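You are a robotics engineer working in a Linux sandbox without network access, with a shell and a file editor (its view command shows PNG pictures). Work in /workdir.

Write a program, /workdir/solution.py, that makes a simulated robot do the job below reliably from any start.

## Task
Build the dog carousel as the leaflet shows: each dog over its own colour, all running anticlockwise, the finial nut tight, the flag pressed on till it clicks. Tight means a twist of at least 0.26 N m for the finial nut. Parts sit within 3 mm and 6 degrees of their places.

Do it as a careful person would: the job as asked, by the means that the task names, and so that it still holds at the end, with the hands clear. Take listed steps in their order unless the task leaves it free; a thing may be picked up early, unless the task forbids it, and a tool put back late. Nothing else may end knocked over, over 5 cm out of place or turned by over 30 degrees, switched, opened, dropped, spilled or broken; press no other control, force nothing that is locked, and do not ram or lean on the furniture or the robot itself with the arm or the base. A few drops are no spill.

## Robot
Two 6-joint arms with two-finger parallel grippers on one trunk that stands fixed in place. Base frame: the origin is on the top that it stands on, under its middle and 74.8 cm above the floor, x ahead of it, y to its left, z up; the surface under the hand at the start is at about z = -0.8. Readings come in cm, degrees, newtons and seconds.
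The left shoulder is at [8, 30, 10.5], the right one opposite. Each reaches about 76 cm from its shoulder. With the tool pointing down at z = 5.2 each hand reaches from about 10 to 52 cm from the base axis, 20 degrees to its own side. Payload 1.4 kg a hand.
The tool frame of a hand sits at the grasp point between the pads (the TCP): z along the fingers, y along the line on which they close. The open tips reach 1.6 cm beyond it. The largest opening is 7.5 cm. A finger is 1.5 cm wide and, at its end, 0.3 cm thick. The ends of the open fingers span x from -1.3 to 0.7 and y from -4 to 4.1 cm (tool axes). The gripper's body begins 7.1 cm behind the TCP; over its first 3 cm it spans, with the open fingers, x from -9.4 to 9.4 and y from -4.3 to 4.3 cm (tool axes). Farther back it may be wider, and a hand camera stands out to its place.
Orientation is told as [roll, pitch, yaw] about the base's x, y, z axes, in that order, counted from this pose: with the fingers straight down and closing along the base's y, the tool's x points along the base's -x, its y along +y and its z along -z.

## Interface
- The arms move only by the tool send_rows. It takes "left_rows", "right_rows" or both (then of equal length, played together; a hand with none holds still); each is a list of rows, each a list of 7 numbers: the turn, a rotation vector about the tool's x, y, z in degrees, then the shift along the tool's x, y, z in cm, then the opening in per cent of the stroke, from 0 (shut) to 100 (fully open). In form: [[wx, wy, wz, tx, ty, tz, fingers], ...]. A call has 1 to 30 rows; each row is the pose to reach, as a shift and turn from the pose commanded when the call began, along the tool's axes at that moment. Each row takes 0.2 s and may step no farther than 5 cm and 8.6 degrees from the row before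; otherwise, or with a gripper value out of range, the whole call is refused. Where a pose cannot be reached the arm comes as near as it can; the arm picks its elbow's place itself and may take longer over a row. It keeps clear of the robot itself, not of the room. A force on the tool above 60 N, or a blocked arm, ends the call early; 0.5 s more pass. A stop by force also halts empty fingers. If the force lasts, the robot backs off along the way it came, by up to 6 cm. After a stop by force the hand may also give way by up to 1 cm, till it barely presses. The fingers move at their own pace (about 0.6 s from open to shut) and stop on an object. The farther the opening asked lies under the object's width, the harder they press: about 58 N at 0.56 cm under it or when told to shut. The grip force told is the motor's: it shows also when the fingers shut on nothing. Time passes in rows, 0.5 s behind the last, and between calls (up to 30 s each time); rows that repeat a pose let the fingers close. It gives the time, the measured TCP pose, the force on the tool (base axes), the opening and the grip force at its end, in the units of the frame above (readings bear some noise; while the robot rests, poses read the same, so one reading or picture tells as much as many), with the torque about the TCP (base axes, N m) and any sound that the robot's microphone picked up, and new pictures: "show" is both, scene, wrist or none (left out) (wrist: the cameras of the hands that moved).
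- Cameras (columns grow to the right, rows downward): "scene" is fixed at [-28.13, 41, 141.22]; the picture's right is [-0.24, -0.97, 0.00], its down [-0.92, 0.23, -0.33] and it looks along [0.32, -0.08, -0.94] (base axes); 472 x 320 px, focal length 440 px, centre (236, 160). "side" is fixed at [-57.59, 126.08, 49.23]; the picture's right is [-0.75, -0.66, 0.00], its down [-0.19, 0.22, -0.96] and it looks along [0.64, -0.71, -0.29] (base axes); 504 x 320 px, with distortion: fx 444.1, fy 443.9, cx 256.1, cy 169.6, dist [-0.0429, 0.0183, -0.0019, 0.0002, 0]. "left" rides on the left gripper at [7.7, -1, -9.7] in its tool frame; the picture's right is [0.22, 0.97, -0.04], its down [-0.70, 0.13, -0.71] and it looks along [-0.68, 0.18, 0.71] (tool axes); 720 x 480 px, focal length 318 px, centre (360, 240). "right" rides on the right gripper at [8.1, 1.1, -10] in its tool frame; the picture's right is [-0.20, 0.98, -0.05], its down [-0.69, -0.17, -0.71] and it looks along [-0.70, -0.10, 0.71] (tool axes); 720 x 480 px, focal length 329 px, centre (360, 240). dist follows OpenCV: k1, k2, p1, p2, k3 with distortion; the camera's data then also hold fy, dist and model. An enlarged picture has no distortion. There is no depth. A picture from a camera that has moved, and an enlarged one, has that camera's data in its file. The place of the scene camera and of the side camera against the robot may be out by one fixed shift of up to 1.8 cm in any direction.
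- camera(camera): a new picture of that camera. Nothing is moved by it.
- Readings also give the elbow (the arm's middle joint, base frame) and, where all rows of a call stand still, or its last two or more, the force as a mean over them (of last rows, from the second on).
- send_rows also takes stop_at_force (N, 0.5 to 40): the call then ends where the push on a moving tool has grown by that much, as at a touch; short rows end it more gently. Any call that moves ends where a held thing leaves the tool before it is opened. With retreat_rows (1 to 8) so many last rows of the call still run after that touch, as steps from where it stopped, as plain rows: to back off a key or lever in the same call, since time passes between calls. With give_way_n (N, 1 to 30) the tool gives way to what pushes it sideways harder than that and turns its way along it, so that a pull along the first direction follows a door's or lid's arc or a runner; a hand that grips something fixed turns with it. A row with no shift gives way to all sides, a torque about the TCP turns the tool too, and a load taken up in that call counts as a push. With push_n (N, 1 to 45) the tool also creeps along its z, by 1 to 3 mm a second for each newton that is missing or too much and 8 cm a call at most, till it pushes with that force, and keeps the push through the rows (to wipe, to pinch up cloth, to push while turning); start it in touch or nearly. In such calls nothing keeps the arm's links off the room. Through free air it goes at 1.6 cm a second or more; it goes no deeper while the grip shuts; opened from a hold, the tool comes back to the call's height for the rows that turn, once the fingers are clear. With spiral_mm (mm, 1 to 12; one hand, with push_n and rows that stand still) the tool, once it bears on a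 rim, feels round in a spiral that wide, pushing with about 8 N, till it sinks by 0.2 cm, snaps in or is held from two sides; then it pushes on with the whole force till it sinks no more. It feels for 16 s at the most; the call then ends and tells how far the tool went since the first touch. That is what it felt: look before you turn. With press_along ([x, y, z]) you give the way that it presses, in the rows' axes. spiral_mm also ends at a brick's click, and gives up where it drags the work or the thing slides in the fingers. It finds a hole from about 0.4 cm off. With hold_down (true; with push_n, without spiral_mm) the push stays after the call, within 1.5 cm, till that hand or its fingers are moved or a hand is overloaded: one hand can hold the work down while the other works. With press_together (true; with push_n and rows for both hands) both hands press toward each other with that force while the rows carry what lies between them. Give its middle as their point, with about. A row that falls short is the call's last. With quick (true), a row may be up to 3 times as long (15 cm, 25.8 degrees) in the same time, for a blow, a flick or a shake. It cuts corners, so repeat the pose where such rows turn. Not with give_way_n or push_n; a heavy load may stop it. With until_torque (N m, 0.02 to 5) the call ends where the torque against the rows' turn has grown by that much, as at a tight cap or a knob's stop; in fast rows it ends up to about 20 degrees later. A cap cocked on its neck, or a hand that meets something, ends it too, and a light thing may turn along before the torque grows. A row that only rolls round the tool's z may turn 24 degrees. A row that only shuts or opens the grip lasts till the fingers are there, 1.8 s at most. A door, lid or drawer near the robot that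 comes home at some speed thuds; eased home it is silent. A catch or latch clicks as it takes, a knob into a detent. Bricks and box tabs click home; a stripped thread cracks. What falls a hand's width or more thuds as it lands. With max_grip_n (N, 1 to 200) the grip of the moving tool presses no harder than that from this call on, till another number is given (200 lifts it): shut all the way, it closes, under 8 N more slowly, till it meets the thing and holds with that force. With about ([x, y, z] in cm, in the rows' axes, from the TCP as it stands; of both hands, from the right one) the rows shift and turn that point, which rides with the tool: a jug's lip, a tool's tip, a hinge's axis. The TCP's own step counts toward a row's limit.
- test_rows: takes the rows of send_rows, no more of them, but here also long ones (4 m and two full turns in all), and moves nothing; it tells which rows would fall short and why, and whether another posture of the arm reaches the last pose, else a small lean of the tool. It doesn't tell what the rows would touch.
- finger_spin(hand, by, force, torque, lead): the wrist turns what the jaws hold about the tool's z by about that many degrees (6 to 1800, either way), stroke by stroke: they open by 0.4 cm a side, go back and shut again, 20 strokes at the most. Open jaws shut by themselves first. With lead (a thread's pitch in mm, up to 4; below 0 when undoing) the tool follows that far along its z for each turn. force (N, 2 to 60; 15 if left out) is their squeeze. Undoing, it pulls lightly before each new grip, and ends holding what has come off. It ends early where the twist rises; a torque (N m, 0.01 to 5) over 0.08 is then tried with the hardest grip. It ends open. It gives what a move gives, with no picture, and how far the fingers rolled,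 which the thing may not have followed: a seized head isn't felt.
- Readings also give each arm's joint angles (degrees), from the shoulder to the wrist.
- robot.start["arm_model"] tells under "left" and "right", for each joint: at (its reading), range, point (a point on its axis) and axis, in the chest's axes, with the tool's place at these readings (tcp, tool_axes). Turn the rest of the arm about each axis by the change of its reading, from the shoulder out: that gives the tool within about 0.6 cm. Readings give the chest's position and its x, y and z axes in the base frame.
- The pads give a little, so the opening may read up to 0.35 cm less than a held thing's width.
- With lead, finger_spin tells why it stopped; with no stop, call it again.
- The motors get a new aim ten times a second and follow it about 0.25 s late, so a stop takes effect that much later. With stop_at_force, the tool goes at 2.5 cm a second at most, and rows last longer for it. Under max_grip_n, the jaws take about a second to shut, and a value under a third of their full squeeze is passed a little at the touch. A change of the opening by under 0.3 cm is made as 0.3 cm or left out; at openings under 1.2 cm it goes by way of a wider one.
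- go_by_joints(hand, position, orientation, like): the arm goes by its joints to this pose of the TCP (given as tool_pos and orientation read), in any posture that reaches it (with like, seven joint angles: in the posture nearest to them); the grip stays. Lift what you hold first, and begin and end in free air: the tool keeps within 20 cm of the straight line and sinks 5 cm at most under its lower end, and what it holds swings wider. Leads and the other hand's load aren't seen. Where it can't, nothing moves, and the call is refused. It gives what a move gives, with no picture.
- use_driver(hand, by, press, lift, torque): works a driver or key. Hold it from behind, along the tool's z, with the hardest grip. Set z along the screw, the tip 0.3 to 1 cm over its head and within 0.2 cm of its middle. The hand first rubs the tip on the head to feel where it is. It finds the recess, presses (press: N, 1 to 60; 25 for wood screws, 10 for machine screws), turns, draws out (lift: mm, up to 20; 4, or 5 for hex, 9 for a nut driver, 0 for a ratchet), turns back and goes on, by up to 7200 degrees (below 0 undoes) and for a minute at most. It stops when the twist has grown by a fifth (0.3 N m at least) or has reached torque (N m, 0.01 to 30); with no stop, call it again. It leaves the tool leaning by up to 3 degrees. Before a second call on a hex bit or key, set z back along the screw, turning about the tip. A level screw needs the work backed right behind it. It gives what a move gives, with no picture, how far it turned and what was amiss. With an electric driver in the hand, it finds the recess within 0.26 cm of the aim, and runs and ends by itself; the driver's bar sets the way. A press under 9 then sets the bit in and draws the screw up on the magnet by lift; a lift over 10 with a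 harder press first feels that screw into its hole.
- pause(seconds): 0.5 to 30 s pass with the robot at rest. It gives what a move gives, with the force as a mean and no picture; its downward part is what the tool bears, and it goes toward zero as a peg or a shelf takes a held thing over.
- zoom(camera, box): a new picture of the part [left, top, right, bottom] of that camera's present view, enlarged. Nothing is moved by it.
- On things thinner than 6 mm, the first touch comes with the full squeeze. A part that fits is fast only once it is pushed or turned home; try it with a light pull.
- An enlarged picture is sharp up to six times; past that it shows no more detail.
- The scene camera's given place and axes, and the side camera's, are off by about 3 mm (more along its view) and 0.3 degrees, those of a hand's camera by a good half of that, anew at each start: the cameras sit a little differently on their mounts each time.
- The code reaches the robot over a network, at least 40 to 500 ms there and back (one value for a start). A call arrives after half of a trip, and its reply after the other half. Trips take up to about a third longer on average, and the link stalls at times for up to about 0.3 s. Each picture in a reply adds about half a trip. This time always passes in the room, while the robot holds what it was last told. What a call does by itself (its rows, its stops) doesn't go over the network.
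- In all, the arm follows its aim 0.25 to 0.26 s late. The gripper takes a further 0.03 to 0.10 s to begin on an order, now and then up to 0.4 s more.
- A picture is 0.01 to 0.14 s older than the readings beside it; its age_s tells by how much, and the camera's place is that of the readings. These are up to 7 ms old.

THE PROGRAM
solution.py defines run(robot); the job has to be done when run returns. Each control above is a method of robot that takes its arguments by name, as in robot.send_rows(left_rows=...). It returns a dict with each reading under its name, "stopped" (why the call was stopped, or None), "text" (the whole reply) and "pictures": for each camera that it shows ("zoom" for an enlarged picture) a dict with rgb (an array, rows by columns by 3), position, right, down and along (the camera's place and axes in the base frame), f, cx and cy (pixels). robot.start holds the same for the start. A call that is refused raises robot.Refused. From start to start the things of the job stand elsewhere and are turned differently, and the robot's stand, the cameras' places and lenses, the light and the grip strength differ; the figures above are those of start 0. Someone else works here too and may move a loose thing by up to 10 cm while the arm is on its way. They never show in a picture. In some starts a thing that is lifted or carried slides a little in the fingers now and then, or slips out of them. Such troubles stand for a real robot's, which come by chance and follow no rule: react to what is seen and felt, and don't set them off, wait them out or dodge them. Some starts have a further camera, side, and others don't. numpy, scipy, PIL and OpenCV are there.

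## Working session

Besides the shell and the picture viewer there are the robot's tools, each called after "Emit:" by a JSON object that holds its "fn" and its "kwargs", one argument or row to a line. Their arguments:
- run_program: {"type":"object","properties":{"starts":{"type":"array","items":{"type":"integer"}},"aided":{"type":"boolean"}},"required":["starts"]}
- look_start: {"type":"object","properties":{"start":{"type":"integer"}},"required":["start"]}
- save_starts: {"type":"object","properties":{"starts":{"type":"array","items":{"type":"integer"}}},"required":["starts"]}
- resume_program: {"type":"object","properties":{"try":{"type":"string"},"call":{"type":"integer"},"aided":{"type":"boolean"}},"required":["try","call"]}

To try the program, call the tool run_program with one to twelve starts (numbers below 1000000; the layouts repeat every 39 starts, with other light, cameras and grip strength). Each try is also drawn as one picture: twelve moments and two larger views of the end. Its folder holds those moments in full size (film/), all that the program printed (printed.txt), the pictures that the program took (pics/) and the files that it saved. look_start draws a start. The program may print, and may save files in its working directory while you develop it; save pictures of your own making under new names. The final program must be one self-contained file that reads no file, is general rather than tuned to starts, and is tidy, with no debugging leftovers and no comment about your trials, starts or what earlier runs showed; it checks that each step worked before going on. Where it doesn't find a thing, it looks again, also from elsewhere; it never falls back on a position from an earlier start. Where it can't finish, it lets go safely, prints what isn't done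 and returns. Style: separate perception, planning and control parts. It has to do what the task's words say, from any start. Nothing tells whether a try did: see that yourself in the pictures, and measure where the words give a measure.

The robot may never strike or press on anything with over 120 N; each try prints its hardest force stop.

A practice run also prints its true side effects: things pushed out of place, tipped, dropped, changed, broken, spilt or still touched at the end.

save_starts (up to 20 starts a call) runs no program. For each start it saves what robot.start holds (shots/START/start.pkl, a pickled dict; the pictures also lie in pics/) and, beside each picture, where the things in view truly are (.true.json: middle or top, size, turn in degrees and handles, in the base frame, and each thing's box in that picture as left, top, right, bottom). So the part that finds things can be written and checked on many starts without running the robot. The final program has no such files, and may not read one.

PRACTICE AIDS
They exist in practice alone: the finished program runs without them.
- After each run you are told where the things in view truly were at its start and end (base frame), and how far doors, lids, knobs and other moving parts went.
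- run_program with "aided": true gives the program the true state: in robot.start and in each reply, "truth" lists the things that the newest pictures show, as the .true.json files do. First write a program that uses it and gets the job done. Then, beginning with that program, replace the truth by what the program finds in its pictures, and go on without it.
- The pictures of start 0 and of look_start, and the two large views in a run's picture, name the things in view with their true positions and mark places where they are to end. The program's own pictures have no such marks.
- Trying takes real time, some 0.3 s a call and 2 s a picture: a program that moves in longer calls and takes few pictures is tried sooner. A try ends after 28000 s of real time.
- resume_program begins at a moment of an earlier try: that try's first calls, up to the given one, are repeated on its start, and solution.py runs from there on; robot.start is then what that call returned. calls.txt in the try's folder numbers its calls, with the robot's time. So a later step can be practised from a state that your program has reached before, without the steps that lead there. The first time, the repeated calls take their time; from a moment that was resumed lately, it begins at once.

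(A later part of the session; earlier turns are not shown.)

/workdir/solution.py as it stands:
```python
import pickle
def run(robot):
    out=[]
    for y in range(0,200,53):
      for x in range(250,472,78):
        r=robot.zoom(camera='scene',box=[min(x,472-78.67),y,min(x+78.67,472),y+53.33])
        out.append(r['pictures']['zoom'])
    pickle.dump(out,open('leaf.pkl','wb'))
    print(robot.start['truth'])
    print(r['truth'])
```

View /workdir/v/m1.png

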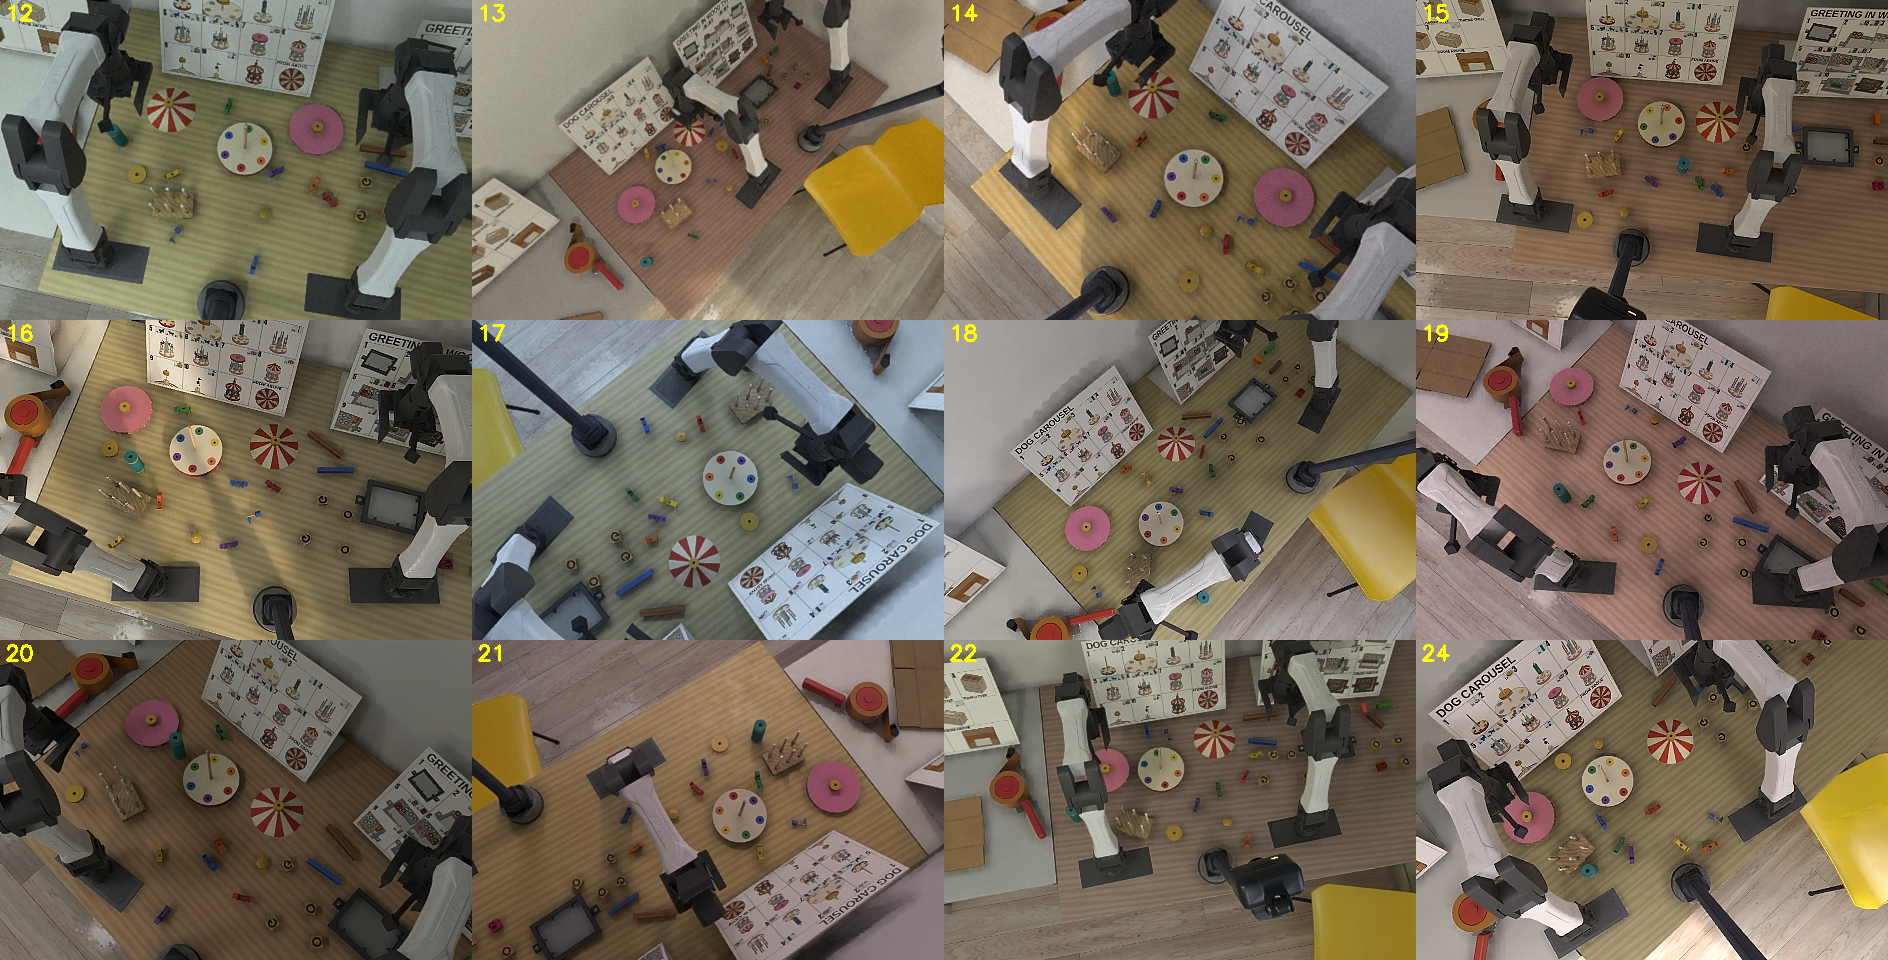

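View /workdir/v/m2.png

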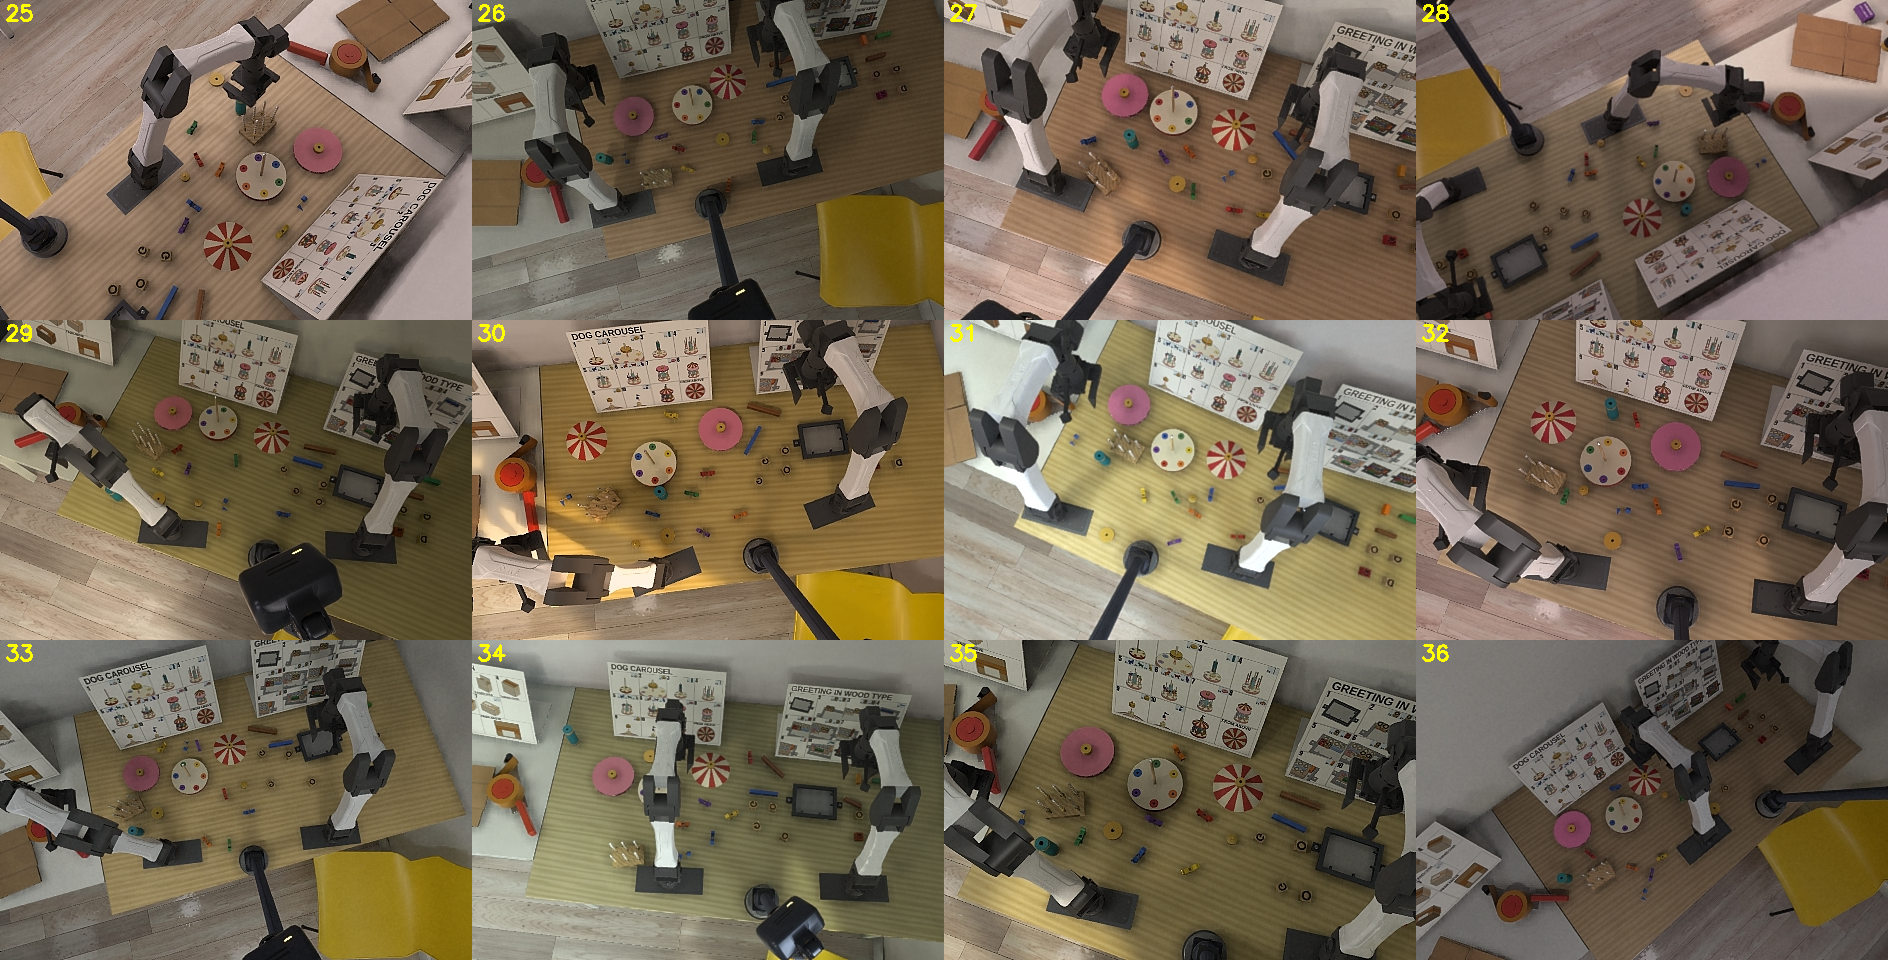

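```bash
cd /workdir; python3 - <<'E'
import json,glob,pickle,numpy as np
for f in glob.glob('shots/*/pics/*.true.json'):
    for x in json.load(open(f))['things']:
        if any(k in x['name'] for k in('flag','finial','purple')) or 'handles' in x: print(f,x)
print(json.load(open('shots/5/pics/000_scene.true.json'))['things'][:7])
# planar reach
import os
L1=np.hypot(11.22,23.9);L2=np.hypot(25.2,1.06);print(L1,L2,np.degrees(np.arctan2(11.22,23.9)),np.degrees(np.arctan2(25.2,1.06))-25.16-76.2)
def ik(r,z,lean):
    # lean: tool tilt outward from straight down
    a=np.radians(lean); tz=np.array([np.sin(a),-np.cos(a)]); fw=np.array([np.cos(a),np.sin(a)])
    w=np.array([r-2,z-10.5])-24.03*tz+4.39*fw
    d=np.linalg.norm(w)
    if d>L1+L2: return None
    e=np.degrees(np.arccos((d*d-L1*L1-L2*L2)/2/L1/L2))
    q2=np.degrees(np.arctan2(w[0],w[1]))-np.degrees(np.arctan2(L2*np.sin(np.radians(e)),L1+L2*np.cos(np.radians(e))))
    q3=e+13.77; q4=180-lean-q2-q3
    if -88<q2<118 and 2<q3<175 and -88<q4<88: return q2,q3,q4
for z in (0,3,8,12,15,18,20,22,25,28,32):
    s=f'z{z:3d} '
    for r in (8,10,14,18,22,26,30,34,38,42,46,50,55,60,65):
        ok=[l for l in range(-90,130) if ik(r,z,l)]
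        s+=f' {r}:[{ok[0]},{ok[-1]}]' if ok else f' {r}:--'
    print(s)
for i in range(0,40,3):
    if not os.path.exists(f'shots/{i}'): continue
    s=pickle.load(open(f'shots/{i}/start.pkl','rb'))
    for h in('left','right'):
        m=s['arm_model'][h];R=np.array(m['tool_axes']).T;p=s['pictures'][h]
        print(i,h,np.round(R.T@(p['position']-s[h+'_tool_pos']),2),np.round(R.T@p['right'],3),np.round(R.T@p['along'],3),p['f'],p['rgb'].shape,p.get('dist'),m['point'][0],s['chest position'])
E
```

```text
shots/5/pics/000_side.true.json {'name': 'purple card dog', 'centre': [17.8, -7.5, 0.8], 'size': [4.7, 1.1, 2.9], 'yaw': -132.0, 'tilt': 0, 'foot_top_z': [-0.7, 2.2], 'box': [245, 223, 259, 243]}
shots/5/pics/000_side.true.json {'name': 'finial nut', 'centre': [13.8, -1.4, 0.6], 'size': [2.7, 2.7, 2.5], 'yaw': -5.0, 'tilt': 0, 'foot_top_z': [-0.7, 1.8], 'box': [207, 228, 221, 243]}
shots/5/pics/000_side.true.json {'name': 'carousel flag', 'centre': [33.9, 24.9, -0.1], 'size': [3.0, 1.5, 4.0], 'yaw': -110.0, 'tilt': 90, 'foot_top_z': [-1.3, 1.1], 'box': [167, 181, 180, 190]}
shots/5/pics/000_scene.true.json {'name': 'purple card dog', 'centre': [17.8, -7.5, 0.8], 'size': [4.7, 1.1, 2.9], 'yaw': -132.0, 'tilt': 0, 'foot_top_z': [-0.7, 2.2], 'box': [240, 168, 248, 182]}
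shots/5/pics/000_scene.true.json {'name': 'finial nut', 'centre': [13.8, -1.4, 0.6], 'size': [2.7, 2.7, 2.5], 'yaw': -5.0, 'tilt': 0, 'foot_top_z': [-0.7, 1.8], 'box': [220, 175, 227, 183]}
shots/5/pics/000_scene.true.json {'name': 'carousel flag', 'centre': [33.9, 24.9, -0.1], 'size': [3.0, 1.5, 4.0], 'yaw': -110.0, 'tilt': 90, 'foot_top_z': [-1.3, 1.1], 'box': [177, 94, 186, 106]}
shots/5/pics/000_right.true.json {'name': 'purple card dog', 'centre': [17.8, -7.5, 0.8], 'size': [4.7, 1.1, 2.9], 'yaw': -132.0, 'tilt': 0, 'foot_top_z': [-0.7, 2.2]}
shots/5/pics/000_right.true.json {'name': 'finial nut', 'centre': [13.8, -1.4, 0.6], 'size': [2.7, 2.7, 2.5], 'yaw': -5.0, 'tilt': 0, 'foot_top_z': [-0.7, 1.8]}
shots/5/pics/000_right.true.json {'name': 'carousel flag', 'centre': [33.9, 24.9, -0.1], 'size': [3.0, 1.5, 4.0], 'yaw': -110.0, 'tilt': 90, 'foot_top_z': [-1.3, 1.1]}
shots/5/pics/000_left.true.json {'name': 'purple card dog', 'centre': [17.8, -7.5, 0.8], 'size': [4.7, 1.1, 2.9], 'yaw': -132.0, 'tilt': 0, 'foot_top_z': [-0.7, 2.2]}
shots/5/pics/000_left.true.json {'name': 'finial nut', 'centre': [13.8, -1.4, 0.6], 'size': [2.7, 2.7, 2.5], 'yaw': -5.0, 'tilt': 0, 'foot_top_z': [-0.7, 1.8]}
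shots/5/pics/000_left.true.json {'name': 'carousel flag', 'centre': [33.9, 24.9, -0.1], 'size': [3.0, 1.5, 4.0], 'yaw': -110.0, 'tilt': 90, 'foot_top_z': [-1.3, 1.1], 'box': [254, 0, 289, 40]}
[{'name': 'carousel deck', 'centre': [32.9, 3.6, 8.5], 'size': [14.3, 14.3, 18.4], 'yaw': -109.0, 'tilt': 0, 'foot_top_z': [-0.7, 17.7], 'box': [213, 106, 253, 145]}, {'name': 'column foot', 'centre': [5.6, 15.7, -0.2], 'size': [4.8, 4.8, 1.0], 'yaw': 30.0, 'tilt': 0, 'foot_top_z': [-0.7, 0.3], 'box': [163, 173, 177, 187]}, {'name': 'carousel column', 'centre': [30.8, 18.4, 3.9], 'size': [3.2, 3.2, 9.1], 'yaw': -37.0, 'tilt': 0, 'foot_top_z': [-0.7, 8.5], 'box': [186, 102, 199, 120]}, {'name': 'carousel ceiling', 'centre': [44.2, 19.5, 0.9], 'size': [14.4, 14.4, 3.0], 'yaw': -86.0, 'tilt': 0, 'foot_top_z': [-0.7, 2.4], 'box': [188, 64, 226, 101]}, {'name': 'striped carousel roof', 'centre': [38.4, -12.9, 1.7], 'size': [13.3, 13.3, 4.7], 'yaw': -111.0, 'tilt': 0, 'foot_top_z': [-0.7, 4.0], 'box': [262, 114, 298, 149]}, {'name': 'red card dog', 'centre': [33.1, -22.2, 0.8], 'size': [4.7, 1.1, 2.9], 'yaw': 173.0, 'tilt': 0, 'foot_top_z': [-0.7, 2.2], 'box': [295, 147, 304, 159]}, {'name': 'orange card dog', 'centre': [9.2, -11.5, 0.8], 'size': [4.7, 1.1, 2.9], 'yaw': -69.0, 'tilt': 0, 'foot_top_z': [-0.7, 2.2], 'box': [237, 201, 251, 205]}]
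26.40262108200623 25.222283798260616 25.147992872944517 -13.768640670477069
z  0  8:[-88,33] 10:[-80,37] 14:[-66,46] 18:[-55,49] 22:[-47,52] 26:[-39,57] 30:[-32,65] 34:[-25,75] 38:[-18,78] 42:[-10,81] 46:[-2,84] 50:[7,88] 55:[18,93] 60:[30,99] 65:[42,106]
z  3  8:[-80,37] 10:[-71,41] 14:[-58,49] 18:[-49,59] 22:[-41,59] 26:[-34,63] 30:[-27,69] 34:[-21,80] 38:[-14,82] 42:[-7,85] 46:[0,87] 50:[9,91] 55:[21,95] 60:[32,101] 65:[43,108]
z  8  8:[-51,44] 10:[-46,47] 14:[-39,55] 18:[-34,64] 22:[-28,74] 26:[-23,74] 30:[-18,78] 34:[-13,88] 38:[-7,90] 42:[-1,91] 46:[6,94] 50:[14,96] 55:[25,100] 60:[36,105] 65:[47,112]
z 12  8:[-14,51] 10:[-18,54] 14:[-20,61] 18:[-19,69] 22:[-17,79] 26:[-14,83] 30:[-10,86] 34:[-6,95] 38:[-1,96] 42:[5,97] 46:[11,99] 50:[18,101] 55:[29,105] 60:[40,109] 65:[50,116]
z 15  8:[8,56] 10:[1,59] 14:[-7,65] 18:[-9,73] 22:[-8,83] 26:[-6,90] 30:[-4,93] 34:[0,101] 38:[4,101] 42:[9,101] 46:[15,103] 50:[22,105] 55:[33,108] 60:[43,112] 65:[53,119]
z 18  8:[23,62] 10:[15,65] 14:[6,71] 18:[2,78] 22:[0,88] 26:[1,98] 30:[3,99] 34:[6,107] 38:[9,106] 42:[14,106] 46:[20,107] 50:[27,108] 55:[37,111] 60:[46,116] 65:[57,122]
z 20  8:[30,66] 10:[22,68] 14:[13,74] 18:[8,81] 22:[6,92] 26:[6,102] 30:[7,104] 34:[10,110] 38:[13,109] 42:[17,109] 46:[23,109] 50:[30,111] 55:[39,114] 60:[49,118] 65:[59,124]
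z 22  8:[35,70] 10:[29,73] 14:[19,78] 18:[14,85] 22:[11,96] 26:[11,107] 30:[12,109] 34:[14,113] 38:[17,112] 42:[21,112] 46:[26,112] 50:[33,114] 55:[42,116] 60:[52,120] 65:[62,126]
z 25  8:[42,77] 10:[37,79] 14:[28,84] 18:[22,91] 22:[19,103] 26:[18,114] 30:[18,118] 34:[20,118] 38:[23,117] 42:[26,116] 46:[31,116] 50:[38,117] 55:[47,120] 60:[56,124] 65:[66,129]
z 28  8:[48,83] 10:[43,85] 14:[35,90] 18:[30,97] 22:[26,112] 26:[25,122] 30:[25,126] 34:[26,123] 38:[28,121] 42:[32,120] 46:[37,120] 50:[43,121] 55:[52,124] 60:[60,128] 65:[70,129]
z 32  8:[55,92] 10:[51,94] 14:[44,99] 18:[39,107] 22:[35,129] 26:[34,129] 30:[33,129] 34:[34,128] 38:[36,127] 42:[40,126] 46:[45,126] 50:[51,127] 55:[58,129] 60:[67,129] 65:[76,129]
0 left [ 7.71 -0.87 -9.66] [ 0.217  0.975 -0.042] [-0.682  0.183  0.708] 318.3 (480, 720, 3) None [6.0, 30.0, -4.09] [0.01, -0.0, 10.5]
0 right [  8.12   1.13 -10.01] [-0.198  0.979 -0.047] [-0.698 -0.107  0.708] 328.8 (480, 720, 3) None [6.0, -30.0, -4.09] [0.01, -0.0, 10.5]
3 left [ 7.4  -1.18 -9.41] [0.216 0.973 0.086] [-0.59   0.06   0.805] 370.6 (480, 720, 3) None [6.0, 30.0, -4.09] [-0.0, -0.01, 10.5]
3 right [  7.98   2.03 -10.13] [-0.096  0.995  0.027] [-0.592 -0.079  0.802] 315.7 (480, 720, 3) None [6.0, -30.0, -4.09] [-0.0, -0.01, 10.5]
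6 left [ 8.48 -1.35 -9.6 ] [0.159 0.987 0.021] [-0.666  0.091  0.741] 334.0 (480, 720, 3) None [6.0, 30.0, -4.09] [0.02, 0.01, 10.49]
6 right [  8.42   1.81 -10.15] [-0.192  0.981  0.041] [-0.675 -0.162  0.72 ] 361.8 (480, 720, 3) None [6.0, -30.0, -4.09] [0.02, 0.01, 10.49]
9 left [ 8.32 -2.12 -9.78] [ 0.099  0.995 -0.027] [-0.667  0.086  0.74 ] 387.0 (480, 720, 3) None [6.0, 30.0, -4.09] [0.02, -0.01, 10.5]
9 right [ 7.89  1.06 -9.56] [-0.263  0.963 -0.055] [-0.651 -0.135  0.747] 328.2 (480, 720, 3) None [6.0, -30.0, -4.09] [0.02, -0.01, 10.5]
12 left [ 8.54 -1.61 -9.97] [0.248 0.968 0.035] [-0.592  0.123  0.797] 395.8 (480, 720, 3) None [6.0, 30.0, -4.09] [0.0, -0.0, 10.49]
12 right [ 7.87  1.15 -9.67] [-0.193  0.978  0.082] [-0.639 -0.188  0.746] 346.4 (480, 720, 3) None [6.0, -30.0, -4.09] [0.0, -0.0, 10.49]
15 left [ 7.62 -1.42 -9.77] [ 0.145  0.987 -0.073] [-0.678  0.152  0.719] 361.8 (480, 720, 3) None [6.0, 30.0, -4.09] [-0.01, 0.0, 10.48]
15 right [ 7.82  1.49 -9.57] [-0.216  0.974 -0.07 ] [-0.709 -0.107  0.697] 396.5 (480, 720, 3) None [6.0, -30.0, -4.09] [-0.01, 0.0, 10.48]
18 left [ 7.83 -1.34 -9.56] [0.203 0.975 0.087] [-0.692  0.079  0.718] 324.9 (480, 720, 3) None [6.0, 30.0, -4.09] [0.01, -0.01, 10.49]
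18 right [  8.21   1.94 -10.08] [-0.19   0.979 -0.076] [-0.611 -0.057  0.789] 343.3 (480, 720, 3) None [6.0, -30.0, -4.09] [0.01, -0.01, 10.49]
21 left [ 7.84 -1.26 -9.56] [ 0.168  0.982 -0.087] [-0.68  0.18  0.71] 387.9 (480, 720, 3) None [6.0, 30.0, -4.09] [-0.01, -0.01, 10.52]
21 right [ 8.34  1.13 -9.91] [-0.221  0.974 -0.056] [-0.705 -0.12   0.698] 314.4 (480, 720, 3) None [6.0, -30.0, -4.09] [-0.01, -0.01, 10.52]
24 left [ 8.5  -2.06 -9.91] [ 0.166  0.986 -0.031] [-0.632  0.131  0.764] 359.4 (480, 720, 3) None [6.0, 30.0, -4.09] [0.01, 0.01, 10.5]
24 right [  8.07   1.42 -10.01] [-0.197  0.976 -0.089] [-0.698 -0.076  0.712] 392.6 (480, 720, 3) None [6.0, -30.0, -4.09] [0.01, 0.01, 10.5]
27 left [ 7.61 -1.7  -9.48] [0.257 0.966 0.014] [-0.617  0.153  0.772] 396.6 (480, 720, 3) None [6.0, 30.0, -4.09] [-0.0, 0.01, 10.51]
27 right [ 7.45  1.78 -9.57] [-0.146  0.989  0.019] [-0.655 -0.111  0.748] 336.2 (480, 720, 3) None [6.0, -30.0, -4.09] [-0.0, 0.01, 10.51]
30 left [ 8.42 -1.63 -9.82] [ 0.155  0.988 -0.028] [-0.618  0.119  0.777] 350.8 (480, 720, 3) None [6.0, 30.0, -4.09] [0.0, 0.01, 10.49]
30 right [  8.41   1.59 -10.08] [-0.289  0.956 -0.054] [-0.616 -0.143  0.775] 384.7 (480, 720, 3) None [6.0, -30.0, -4.09] [0.0, 0.01, 10.49]
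33 left [  8.26  -1.46 -10.01] [ 0.134  0.991 -0.027] [-0.669  0.11   0.735] 342.9 (480, 720, 3) None [6.0, 30.0, -4.09] [0.01, -0.0, 10.51]
33 right [ 7.77  0.97 -9.83] [-0.222  0.974  0.031] [-0.663 -0.174  0.728] 395.9 (480, 720, 3) None [6.0, -30.0, -4.09] [0.01, -0.0, 10.51]
36 left [ 7.88 -1.66 -9.74] [ 0.152  0.985 -0.083] [-0.649  0.163  0.743] 381.8 (480, 720, 3) None [6.0, 30.0, -4.09] [-0.01, -0.02, 10.5]
36 right [  8.35   1.65 -10.13] [-0.25   0.968  0.013] [-0.576 -0.16   0.801] 338.1 (480, 720, 3) None [6.0, -30.0, -4.09] [-0.01, -0.02, 10.5]
39 left [ 7.39 -1.62 -9.45] [ 0.137  0.989 -0.044] [-0.695  0.128  0.707] 384.5 (480, 720, 3) None [6.0, 30.0, -4.09] [-0.02, -0.02, 10.5]
39 right [ 8.12  1.28 -9.89] [-0.273  0.96  -0.068] [-0.636 -0.127  0.761] 392.6 (480, 720, 3) None [6.0, -30.0, -4.09] [-0.02, -0.02, 10.5]<stdin>:15: RuntimeWarning: invalid value encountered in arccos
```

```bash
cd /workdir; mkdir -p src exp; cat > src/a_geom.py <<'E'
"""Builds the dog carousel with two soft arms, guided by the scene and hand cameras."""
import itertools
import math

import cv2
import numpy as np
from scipy import ndimage, optimize
from scipy.spatial.transform import Rotation

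# ======================================================================================
# Geometry (lengths in cm, angles in degrees, poses as 4 x 4 matrices in the base frame)
# ======================================================================================

UP = np.array([0.0, 0.0, 1.0])


def unit(v):
    v = np.asarray(v, float)
    return v / np.maximum(np.linalg.norm(v, axis=-1, keepdims=True), 1e-12)


def norm(v):
    return float(np.linalg.norm(v))


def wrap(angle):
    return (angle + 180.0) % 360.0 - 180.0


def bearing(v):
    return math.degrees(math.atan2(v[1], v[0]))


def heading(angle):
    return np.array([math.cos(math.radians(angle)), math.sin(math.radians(angle)), 0.0])


def angle_between(a, b):
    return math.degrees(math.acos(np.clip(unit(a) @ unit(b), -1.0, 1.0)))


def turn(vector):
    """Rotation matrix of a rotation vector."""
    return cv2.Rodrigues(np.radians(np.asarray(vector, float)))[0]


def turn_vector(matrix):
    return Rotation.from_matrix(matrix).as_rotvec(degrees=True)


def pose(position=(0, 0, 0), rotation=None):
    out = np.eye(4)
    out[:3, 3] = position
    if rotation is not None:
        out[:3, :3] = rotation
    return out


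def spin(angle):
    return pose(rotation=turn([0, 0, angle]))


def inverse(frame):
    return pose(-frame[:3, :3].T @ frame[:3, 3], frame[:3, :3].T)


def place(frame, points):
    return np.asarray(points, float) @ frame[:3, :3].T + frame[:3, 3]


def shifted(frame, offset):
    return pose(offset) @ frame


def turned_about(frame, point, vector):
    return pose(point, turn(vector)) @ pose(-np.asarray(point, float)) @ frame


def blend(a, b, share):
    rotation = a[:3, :3] @ turn(share * turn_vector(a[:3, :3].T @ b[:3, :3]))
    return pose(a[:3, 3] + share * (b[:3, 3] - a[:3, 3]), rotation)


def gap(a, b):
    """Distance and angle between two poses."""
    return norm(a[:3, 3] - b[:3, 3]), norm(turn_vector(a[:3, :3].T @ b[:3, :3]))


class Kinematics:
    """Closed-form model of one arm. Joints: swing, shoulder, elbow, wrist pitch, wrist tilt, roll."""

    SHOULDER_OUT, SHOULDER_UP = 2.0, 10.5
    UPPER, FORE, FORE_BEND = 26.4, 25.224, 13.76
    WRIST, HAND, CRANK = 7.4, 16.63, 4.4

    def __init__(self, model):
        self.base = np.array([model["point"][0][0], model["point"][0][1], 0.0])
        self.sense = np.sign(model["axis"][0][2])
        self.limits = np.delete(np.array(model["range"], float), 2, axis=0)

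    def chain(self, joints):
        """Tool poses, and the shoulder, elbow and two wrist points, for rows of joint angles."""
        q = np.radians(np.atleast_2d(joints))
        swing = self.sense * q[:, 0]
        zero = np.zeros(len(q))
        out = np.stack([np.cos(swing), np.sin(swing), zero], 1)
        side = np.stack([-np.sin(swing), np.cos(swing), zero], 1)

        def pitched(angle):
            return np.sin(angle)[:, None] * out + np.cos(angle)[:, None] * UP

        shoulder = self.base + self.SHOULDER_OUT * out + self.SHOULDER_UP * UP
        elbow = shoulder + self.UPPER * pitched(q[:, 1])
        wrist = elbow + self.FORE * pitched(q[:, 1] + q[:, 2] - math.radians(self.FORE_BEND))
        pitch = q[:, 1] + q[:, 2] + q[:, 3]
        ahead, back = pitched(pitch), pitched(pitch + math.pi / 2)
        centre = wrist + self.WRIST * ahead
        tilt = (-self.sense * (q[:, 4] - math.pi / 2))[:, None]
        z = np.cos(tilt) * ahead + np.sin(tilt) * side
        across = np.cos(tilt) * side - np.sin(tilt) * ahead
        roll = (self.sense * q[:, 5])[:, None]
        x = np.cos(roll) * back + np.sin(roll) * across
        y = np.cos(roll) * across - np.sin(roll) * back
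        tool = np.zeros((len(q), 4, 4))
        tool[:, :3, 0], tool[:, :3, 1], tool[:, :3, 2] = x, y, z
        tool[:, :3, 3] = centre + self.HAND * z + self.CRANK * x
        tool[:, 3, 3] = 1.0
        return tool, np.stack([shoulder, elbow, wrist, centre], 1)

    def forward(self, joints):
        return self.chain(joints)[0][0]

    def solve(self, tools):
        """Joint angles for tool poses, and how far (degrees) they stay inside the joint limits."""
        tools = np.asarray(tools).reshape(-1, 4, 4)
        x, z = tools[:, :3, 0], tools[:, :3, 2]
        centre = tools[:, :3, 3] - self.HAND * z - self.CRANK * x - self.base
        swing = np.arctan2(centre[:, 1], centre[:, 0])
        zero = np.zeros(len(tools))
        out = np.stack([np.cos(swing), np.sin(swing), zero], 1)
        side = np.stack([-np.sin(swing), np.cos(swing), zero], 1)
        tilt = np.arcsin(np.clip((z * side).sum(1), -1, 1))
        pitch = math.pi - np.arctan2((z * out).sum(1), -z[:, 2])
        back = np.cos(pitch)[:, None] * out - np.sin(pitch)[:, None] * UP
        roll = np.arctan2((x * np.cross(z, back)).sum(1), (x * back).sum(1))
        far = np.hypot(centre[:, 0], centre[:, 1]) - self.SHOULDER_OUT - self.WRIST * np.sin(pitch)
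        high = centre[:, 2] - self.SHOULDER_UP - self.WRIST * np.cos(pitch)
        cosine = (far ** 2 + high ** 2 - self.UPPER ** 2 - self.FORE ** 2) / (2 * self.UPPER * self.FORE)
        bend = np.arccos(np.clip(cosine, -1, 1))
        shoulder = np.arctan2(far, high) - np.arctan2(self.FORE * np.sin(bend),
                                                      self.UPPER + self.FORE * np.cos(bend))
        elbow = bend + math.radians(self.FORE_BEND)
        joints = np.degrees(np.stack([self.sense * swing, shoulder, elbow, pitch - shoulder - elbow,
                                      math.pi / 2 - self.sense * tilt, self.sense * roll], 1))
        return joints, np.where(cosine > 0.995, -1.0, self.margin(joints))

    def margin(self, joints):
        return np.minimum(joints - self.limits[:, 0], self.limits[:, 1] - joints).min(-1)

    def joints(self, tool):
        return self.solve(tool)[0][0]
E
cat > dev/t1.py <<'E'
exec(open('src/a_geom.py').read())
import pickle
for i in (0,3,19,25,37):
    s=pickle.load(open(f'shots/{i}/start.pkl','rb'))
    for h in ('left','right'):
        m=s['arm_model'][h];K=Kinematics(m)
        q=np.delete(m['at'],2)
        T=K.forward(q); Tm=pose(np.array(m['tcp'])+[0,0,10.5],np.array(m['tool_axes']).T)
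        Tr=pose(s[h+'_tool_pos'],Rotation.from_euler('xyz',s[h+'_orientation'],degrees=True).as_matrix()@np.diag([-1,1,-1.]))
        # poe check
        dq=np.array([20,10,0,-15,-30,25,40.]);M=pose(m['tcp'],np.array(m['tool_axes']).T)
        for j in (6,5,4,3,1,0): M=turned_about(M,m['point'][j],np.array(m['axis'][j])*dq[j])
        M[2,3]+=10.5
        print(np.round(T[:3,3]-Tm[:3,3],3),np.round(gap(T,Tm),3),np.round(gap(T,Tr),3),np.round(gap(M,K.forward(q+np.delete(dq,2))),3),np.round(K.joints(M)-q,2))
E
python3 dev/t1.py
```

```text
[-0.003 -0.004 -0.009] [0.01  0.005] [0.018 0.02 ] [0.015 0.007] [ 19.99  10.   -15.03 -29.97  25.    40.  ]
[ 0.003  0.001 -0.007] [0.008 0.005] [0.031 0.059] [0.007 0.004] [ 20.     9.99 -15.   -29.99  25.    40.  ]
[-0.008  0.001  0.001] [0.008 0.006] [0.011 0.058] [0.011 0.007] [ 20.01  10.02 -15.03 -29.99  25.    40.  ]
[ 0.001  0.003 -0.   ] [0.004 0.011] [0.024 0.03 ] [0.005 0.011] [ 19.99  10.01 -15.01 -29.99  24.99  40.01]
[ 0.002  0.002 -0.011] [0.011 0.011] [0.024 0.049] [0.009 0.014] [ 20.01   9.99 -15.01 -29.99  25.01  40.01]
[ 0.006 -0.    -0.002] [0.006 0.004] [0.025 0.053] [0.004 0.005] [ 20.01  10.   -15.   -29.99  25.    40.  ]
[ 0.002 -0.008 -0.009] [0.013 0.014] [0.003 0.049] [0.018 0.017] [ 20.    10.01 -15.04 -29.98  25.01  40.  ]
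[ 0.005  0.004 -0.006] [0.008 0.007] [0.01  0.033] [0.009 0.005] [ 20.     9.98 -14.96 -30.01  25.01  40.01]
[ 0.003 -0.004 -0.006] [0.008 0.01 ] [0.019 0.056] [0.007 0.012] [ 20.     9.99 -14.99 -30.    25.    40.  ]
[0.004 0.002 0.   ] [0.004 0.003] [0.011 0.032] [0.008 0.004] [ 20.    10.01 -15.   -30.01  25.    40.  ]
```

```bash
cd /workdir; cat > exp/base.py <<'E'

import pickle,time
DOWN=np.diag([-1,1,-1.])
LOG=[]
def strip(r):
    return {k:v for k,v in r.items() if k not in('scene','left','right','side','zoom')}
class XArm:
    def __init__(s,robot,h):
        s.r=robot;s.h=h;s.K=Kinematics(MODEL[h]);s.last=robot.start;s.cmd=s.meas();s.open=100
    def meas(s):
        return pose(s.last[s.h+'_tool_pos'],Rotation.from_euler('xyz',s.last[s.h+'_orientation'],degrees=True).as_matrix()@DOWN)
    def note(s,tag,r):
        s.last=r;LOG.append(dict(tag=tag,hand=s.h,cmd=s.cmd.copy(),r=strip(r),wall=time.time()))
        if r['stopped']:print(tag,'STOP',r['stopped'])
        return r
    def jump(s,T,tag='jump'):
        r=s.r.go_by_joints(hand=s.h,position=T[:3,3].tolist(),orientation=Rotation.from_matrix(T[:3,:3]@DOWN).as_euler('xyz',degrees=True).tolist())
        s.cmd=T.copy();return s.note(tag,r)
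    def rows(s,Ts,tag='rows',**kw):
        for i in range(0,len(Ts),30):
            rows=[]
            for T in Ts[i:i+30]:
                D=inverse(s.cmd)@T;rows.append([*turn_vector(D[:3,:3]).tolist(),*D[:3,3].tolist(),s.open])
            r=s.r.send_rows(**{s.h+'_rows':rows},**kw);s.cmd=T.copy();s.note(tag,r)
        return r
    def line(s,T,tag='line',step=3,**kw):
        d,a=gap(s.cmd,T);n=int(max(d/step,a/7,0))+1
        return s.rows([blend(s.cmd,T,(i+1)/n) for i in range(n)],tag,**kw)
    def jline(s,T,tag='jline'):
        a,b=s.K.joints(s.cmd),s.K.joints(T);n=1
        while True:
            Ts=[s.cmd]+list(s.K.chain(a+np.linspace(0,1,n+1)[1:,None]*(b-a))[0])
            if all(gap(p,q)[0]<4 and gap(p,q)[1]<8 for p,q in zip(Ts,Ts[1:])):break
            n+=1
        return s.rows(Ts[1:],tag)
def leanpose(K,p,lean,roll=0,side=0):
    b=bearing(np.array(p)-K.base)
    return pose(p,turn([0,0,b])@turn([0,-lean,0])@turn([side,0,0])@DOWN@turn([0,0,roll]))
def proj(c,P):
    d=np.asarray(P,float)-c['position'];return np.stack([c['cx']+c['f']*(d@c['right'])/(d@c['along']),c['cy']+c['f']*(d@c['down'])/(d@c['along'])],-1)
def zoomat(robot,name,cam,P,rad,tag='zoom'):
    u=proj(cam,P);h=rad*cam['f']/((np.asarray(P)-cam['position'])@cam['along']);H,W=cam['rgb'].shape[:2]
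    h=min(max(h,H/12),H/2);w=h*W/H
    u=np.clip(u,[w,h],[W-w,H-h])
    r=robot.zoom(camera=name,box=[float(v) for v in(u[0]-w,u[1]-h,u[0]+w,u[1]+h)])
    LOG.append(dict(tag=tag,hand=name,r=strip(r),wall=time.time()));return r['pictures']['zoom']
def shot(robot,name,tag='shot'):
    r=robot.camera(camera=name);LOG.append(dict(tag=tag,hand=name,r=strip(r),wall=time.time()));return r['pictures'][name]
_rg=[[-148.0, 173.0], [-88.0, 118.0], [0.0, 0.0], [2.0, 175.0], [-88.0, 88.0], [2.0, 178.0], [-118.0, 118.0]]
MODEL={'left':dict(point=[[6,30,0]],axis=[[0,0,-1]],range=_rg),'right':dict(point=[[6,-30,0]],axis=[[0,0,1]],range=_rg)}
def run(robot):
    t=time.time()
    try: main(robot)
    finally:
        pickle.dump(LOG,open('log.pkl','wb'));print('wall',time.time()-t)
E
cat > exp/e1.py <<'E'
def main(robot):
    A=XArm(robot,'left');K=A.K
    T=leanpose(K,[38,38,22],35)
    r=A.jump(T);print(r['text'])
    r=robot.pause(seconds=3);A.note('pause',r)
    q=K.joints(T)
    for d in [0.15]*14+[-0.15]*24+[0.15]*20+[-3,3,-3,-1,-1,-.5,-.5,3,1,1,.5,.5]:
        q=q+d;r=A.rows([K.forward(q)],'step')
    print(r['text'])
    A.note('pause',robot.pause(seconds=5))
    sc=robot.start['pictures']['scene']
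    A.jline(leanpose(K,[42,30,36],90))
    for roll in (0,45,90,-90):
        T=leanpose(K,[38,-2,36],90,roll)
        A.jline(T,'show')
        zoomat(robot,'scene',sc,place(T,[0,0,-11]),16,'grip')
    A.open=0
    for roll in (-90,0):
        T=leanpose(K,[38,-2,36],90,roll)
        A.jline(T,'show');A.rows([T]*3,'show')
        zoomat(robot,'scene',sc,place(T,[0,0,-11]),16,'grip')
    r=robot.camera(camera='left');print(r.keys(),r['text'])
E
cat src/a_geom.py exp/base.py exp/e1.py > solution.py
```

```text
(no output)
```

Emit:
{"fn": "run_program", "kwargs": {
  "starts": [2,31],
  "aided": true
}}

```text
start 2: the program crashed; ended at 51 s after 61 calls; force stops 0; side effects: none; picture: runs/006_start2/film.png
truly, at the start (base frame, cm): carousel deck middle [31.5, 4.7, 8.7], turned 96.0 degrees; column foot middle [9.4, 10.2, -0.4], turned 53.0 degrees; carousel column middle [21.4, 38.2, 3.9], turned -102.0 degrees; carousel ceiling middle [32.6, -16.2, 0.7], turned -75.0 degrees; striped carousel roof middle [42.6, 25.2, 1.6], turned -79.0 degrees; carousel pole middle [22.1, 21.7, 5.5], turned 140.0 degrees; red card dog middle [19.7, -5.4, 0.6], turned 1.0 degrees; carousel pole middle [21.5, 18.0, 5.5], turned -18.0 degrees; orange card dog middle [29.2, 24.9, 0.6], turned 129.0 degrees; carousel pole middle [20.8, 14.3, 5.5], turned -163.0 degrees; yellow card dog middle [13.5, 4.4, 0.6], turned 61.0 degrees; carousel pole middle [25.8, 21.1, 5.5], turned -177.0 degrees; green card dog middle [46.1, -6.5, 0.6], turned 165.0 degrees; carousel pole middle [25.2, 17.4, 5.5], turned -66.0 degrees; blue card dog middle [20.4, -16.0, 0.6], turned 107.0 degrees; carousel pole middle [24.5, 13.7, 5.5], turned 118.0 degrees
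truly, at the end (base frame, cm): carousel deck middle [31.5, 4.7, 8.7], turned 96.0 degrees; column foot middle [9.4, 10.2, -0.4], turned 53.0 degrees; carousel column middle [21.4, 38.2, 3.9], turned -102.0 degrees; carousel ceiling middle [32.6, -16.2, 0.7], turned -75.0 degrees; striped carousel roof middle [42.6, 25.2, 1.6], turned -79.0 degrees; carousel pole middle [22.1, 21.7, 5.5], turned 140.0 degrees; red card dog middle [19.7, -5.4, 0.6], turned 1.0 degrees; carousel pole middle [21.5, 18.0, 5.5], turned -18.0 degrees; orange card dog middle [29.2, 24.9, 0.6], turned 129.0 degrees; carousel pole middle [20.8, 14.3, 5.5], turned -163.0 degrees; yellow card dog middle [13.5, 4.4, 0.6], turned 61.0 degrees; carousel pole middle [25.8, 21.1, 5.5], turned -177.0 degrees; green card dog middle [46.1, -6.5, 0.6], turned 165.0 degrees; carousel pole middle [25.2, 17.4, 5.5], turned -66.0 degrees; blue card dog middle [20.4, -16.0, 0.6], turned 107.0 degrees; carousel pole middle [24.5, 13.7, 5.5], turned 118.0 degrees
time_s: 1.1
left_tool_pos: [37.91, 37.89, 21.97]
left_orientation: [0.0, -34.8, 13.9]
left_force: [3.1, -0.7, 4.4]
left_torque: [-0.05, 0.08, 0.04]
left_width: 7.5
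left_grip_force: 0.1
left_joint angles: [-13.9, -7.2, 0.0, 93.6, 58.8, 90.0, 0.0]
left_elbow: [4.71, 29.7, 36.71]
right_tool_pos: [39.6, -29.47, 12.38]
right_orientation: [0.6, 1.8, 0.0]
right_force: [0.4, 0.4, 1.1]
right_torque: [0.01, 0.0, -0.02]
right_width: 7.5
right_grip_force: 0.1
right_joint angles: [0.6, 26.0, 0.0, 73.1, 82.6, 89.4, 0.5]
right_elbow: [19.6, -29.89, 34.19]
chest position: [-0.0, -0.01, 10.52]
chest axes: [[1.0, 0.0, 0.0], [0.0, 1.0, 0.0], [0.0, 0.0, 1.0]]
wall 24.652052402496338
Traceback (most recent call last):
  File "solution.py", line 214, in run
    try: main(robot)
         ~~~~^^^^^^^
  File "solution.py", line 224, in main
    q=q+d;r=A.rows([K.forward(q)],'step')
            ~~~~~~^^^^^^^^^^^^^^^^^^^^^^^
  File "solution.py", line 185, in rows
    r=s.r.send_rows(**{s.h+'_rows':rows},**kw);s.cmd=T.copy();s.note(tag,r)
Refused: row 1 steps farther than a row can; nothing moved

start 31: the program crashed; ended at 60 s after 61 calls; force stops 0; side effects: none; picture: runs/006_start31/film.png
truly, at the start (base frame, cm): carousel deck middle [35.8, -0.1, 8.7], turned -105.0 degrees; column foot middle [4.0, 12.6, 0.2], turned 38.0 degrees; carousel column middle [26.5, 20.1, 4.2], turned -148.0 degrees; carousel ceiling middle [47.0, 18.3, 1.2], turned -95.0 degrees; striped carousel roof middle [37.9, -17.9, 2.0], turned -104.0 degrees; carousel pole middle [31.4, 18.0, 5.7], turned 27.0 degrees; red card dog middle [14.6, -27.3, 1.1], turned -76.0 degrees; carousel pole middle [30.6, 14.6, 5.7], turned 129.0 degrees; orange card dog middle [17.9, -12.5, 1.1], turned -108.0 degrees; carousel pole middle [29.9, 11.1, 5.7], turned -66.0 degrees; yellow card dog middle [19.0, 4.8, 1.1], turned -154.0 degrees; carousel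 pole middle [34.9, 17.2, 5.7], turned 116.0 degrees; green card dog middle [21.1, -5.1, 1.1], turned -136.0 degrees; carousel pole middle [34.1, 13.8, 5.7], turned 59.0 degrees; blue card dog middle [25.0, -15.8, 1.1], turned -177.0 degrees; carousel pole middle [33.3, 10.3, 5.7], turned 155.0 degrees
truly, at the end (base frame, cm): carousel deck middle [35.8, -0.1, 8.7], turned -105.0 degrees; column foot middle [4.0, 12.6, 0.2], turned 38.0 degrees; carousel column middle [26.5, 20.1, 4.2], turned -148.0 degrees; carousel ceiling middle [47.0, 18.3, 1.2], turned -95.0 degrees; striped carousel roof middle [37.9, -17.9, 2.0], turned -104.0 degrees; carousel pole middle [31.4, 18.0, 5.7], turned 27.0 degrees; red card dog middle [14.6, -27.3, 1.1], turned -76.0 degrees; carousel pole middle [30.6, 14.6, 5.7], turned 129.0 degrees; orange card dog middle [17.9, -12.5, 1.1], turned -108.0 degrees; carousel pole middle [29.9, 11.1, 5.7], turned -66.0 degrees; yellow card dog middle [19.0, 4.8, 1.1], turned -154.0 degrees; carousel pole middle [34.9, 17.2, 5.7], turned 116.0 degrees; green card dog middle [21.1, -5.1, 1.1], turned -136.0 degrees; carousel pole middle [34.1, 13.8, 5.7], turned 59.0 degrees; blue card dog middle [25.0, -15.8, 1.1], turned -177.0 degrees; carousel pole middle [33.3, 10.3, 5.7], turned 155.0 degrees
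time_s: 1.2
left_tool_pos: [38.08, 37.84, 22.4]
left_orientation: [0.0, -35.2, 14.1]
left_force: [1.7, -0.3, 2.6]
left_torque: [0.01, 0.08, 0.02]
left_width: 7.5
left_grip_force: 0.1
left_joint angles: [-13.7, -6.9, 0.0, 92.5, 59.3, 90.2, 0.4]
left_elbow: [4.79, 29.69, 36.68]
right_tool_pos: [39.84, -29.43, 12.02]
right_orientation: [0.6, 1.3, -0.1]
right_force: [0.1, -0.4, -0.2]
right_torque: [-0.01, -0.02, 0.04]
right_width: 7.5
right_grip_force: 0.1
right_joint angles: [0.6, 26.1, 0.0, 73.7, 81.4, 89.4, 0.7]
right_elbow: [19.6, -29.9, 34.21]
chest position: [0.01, -0.01, 10.5]
chest axes: [[1.0, 0.0001, 0.0], [-0.0001, 1.0, 0.0], [0.0, 0.0, 1.0]]
wall 27.789948225021362
Traceback (most recent call last):
  File "solution.py", line 214, in run
    try: main(robot)
         ~~~~^^^^^^^
  File "solution.py", line 224, in main
    q=q+d;r=A.rows([K.forward(q)],'step')
            ~~~~~~^^^^^^^^^^^^^^^^^^^^^^^
  File "solution.py", line 185, in rows
    r=s.r.send_rows(**{s.h+'_rows':rows},**kw);s.cmd=T.copy();s.note(tag,r)
Refused: row 1 steps farther than a row can; nothing moved
```

```bash
cd /workdir; ls runs
```

```text
003_start2
004_start2
005_start2
006_start2
006_start31
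```

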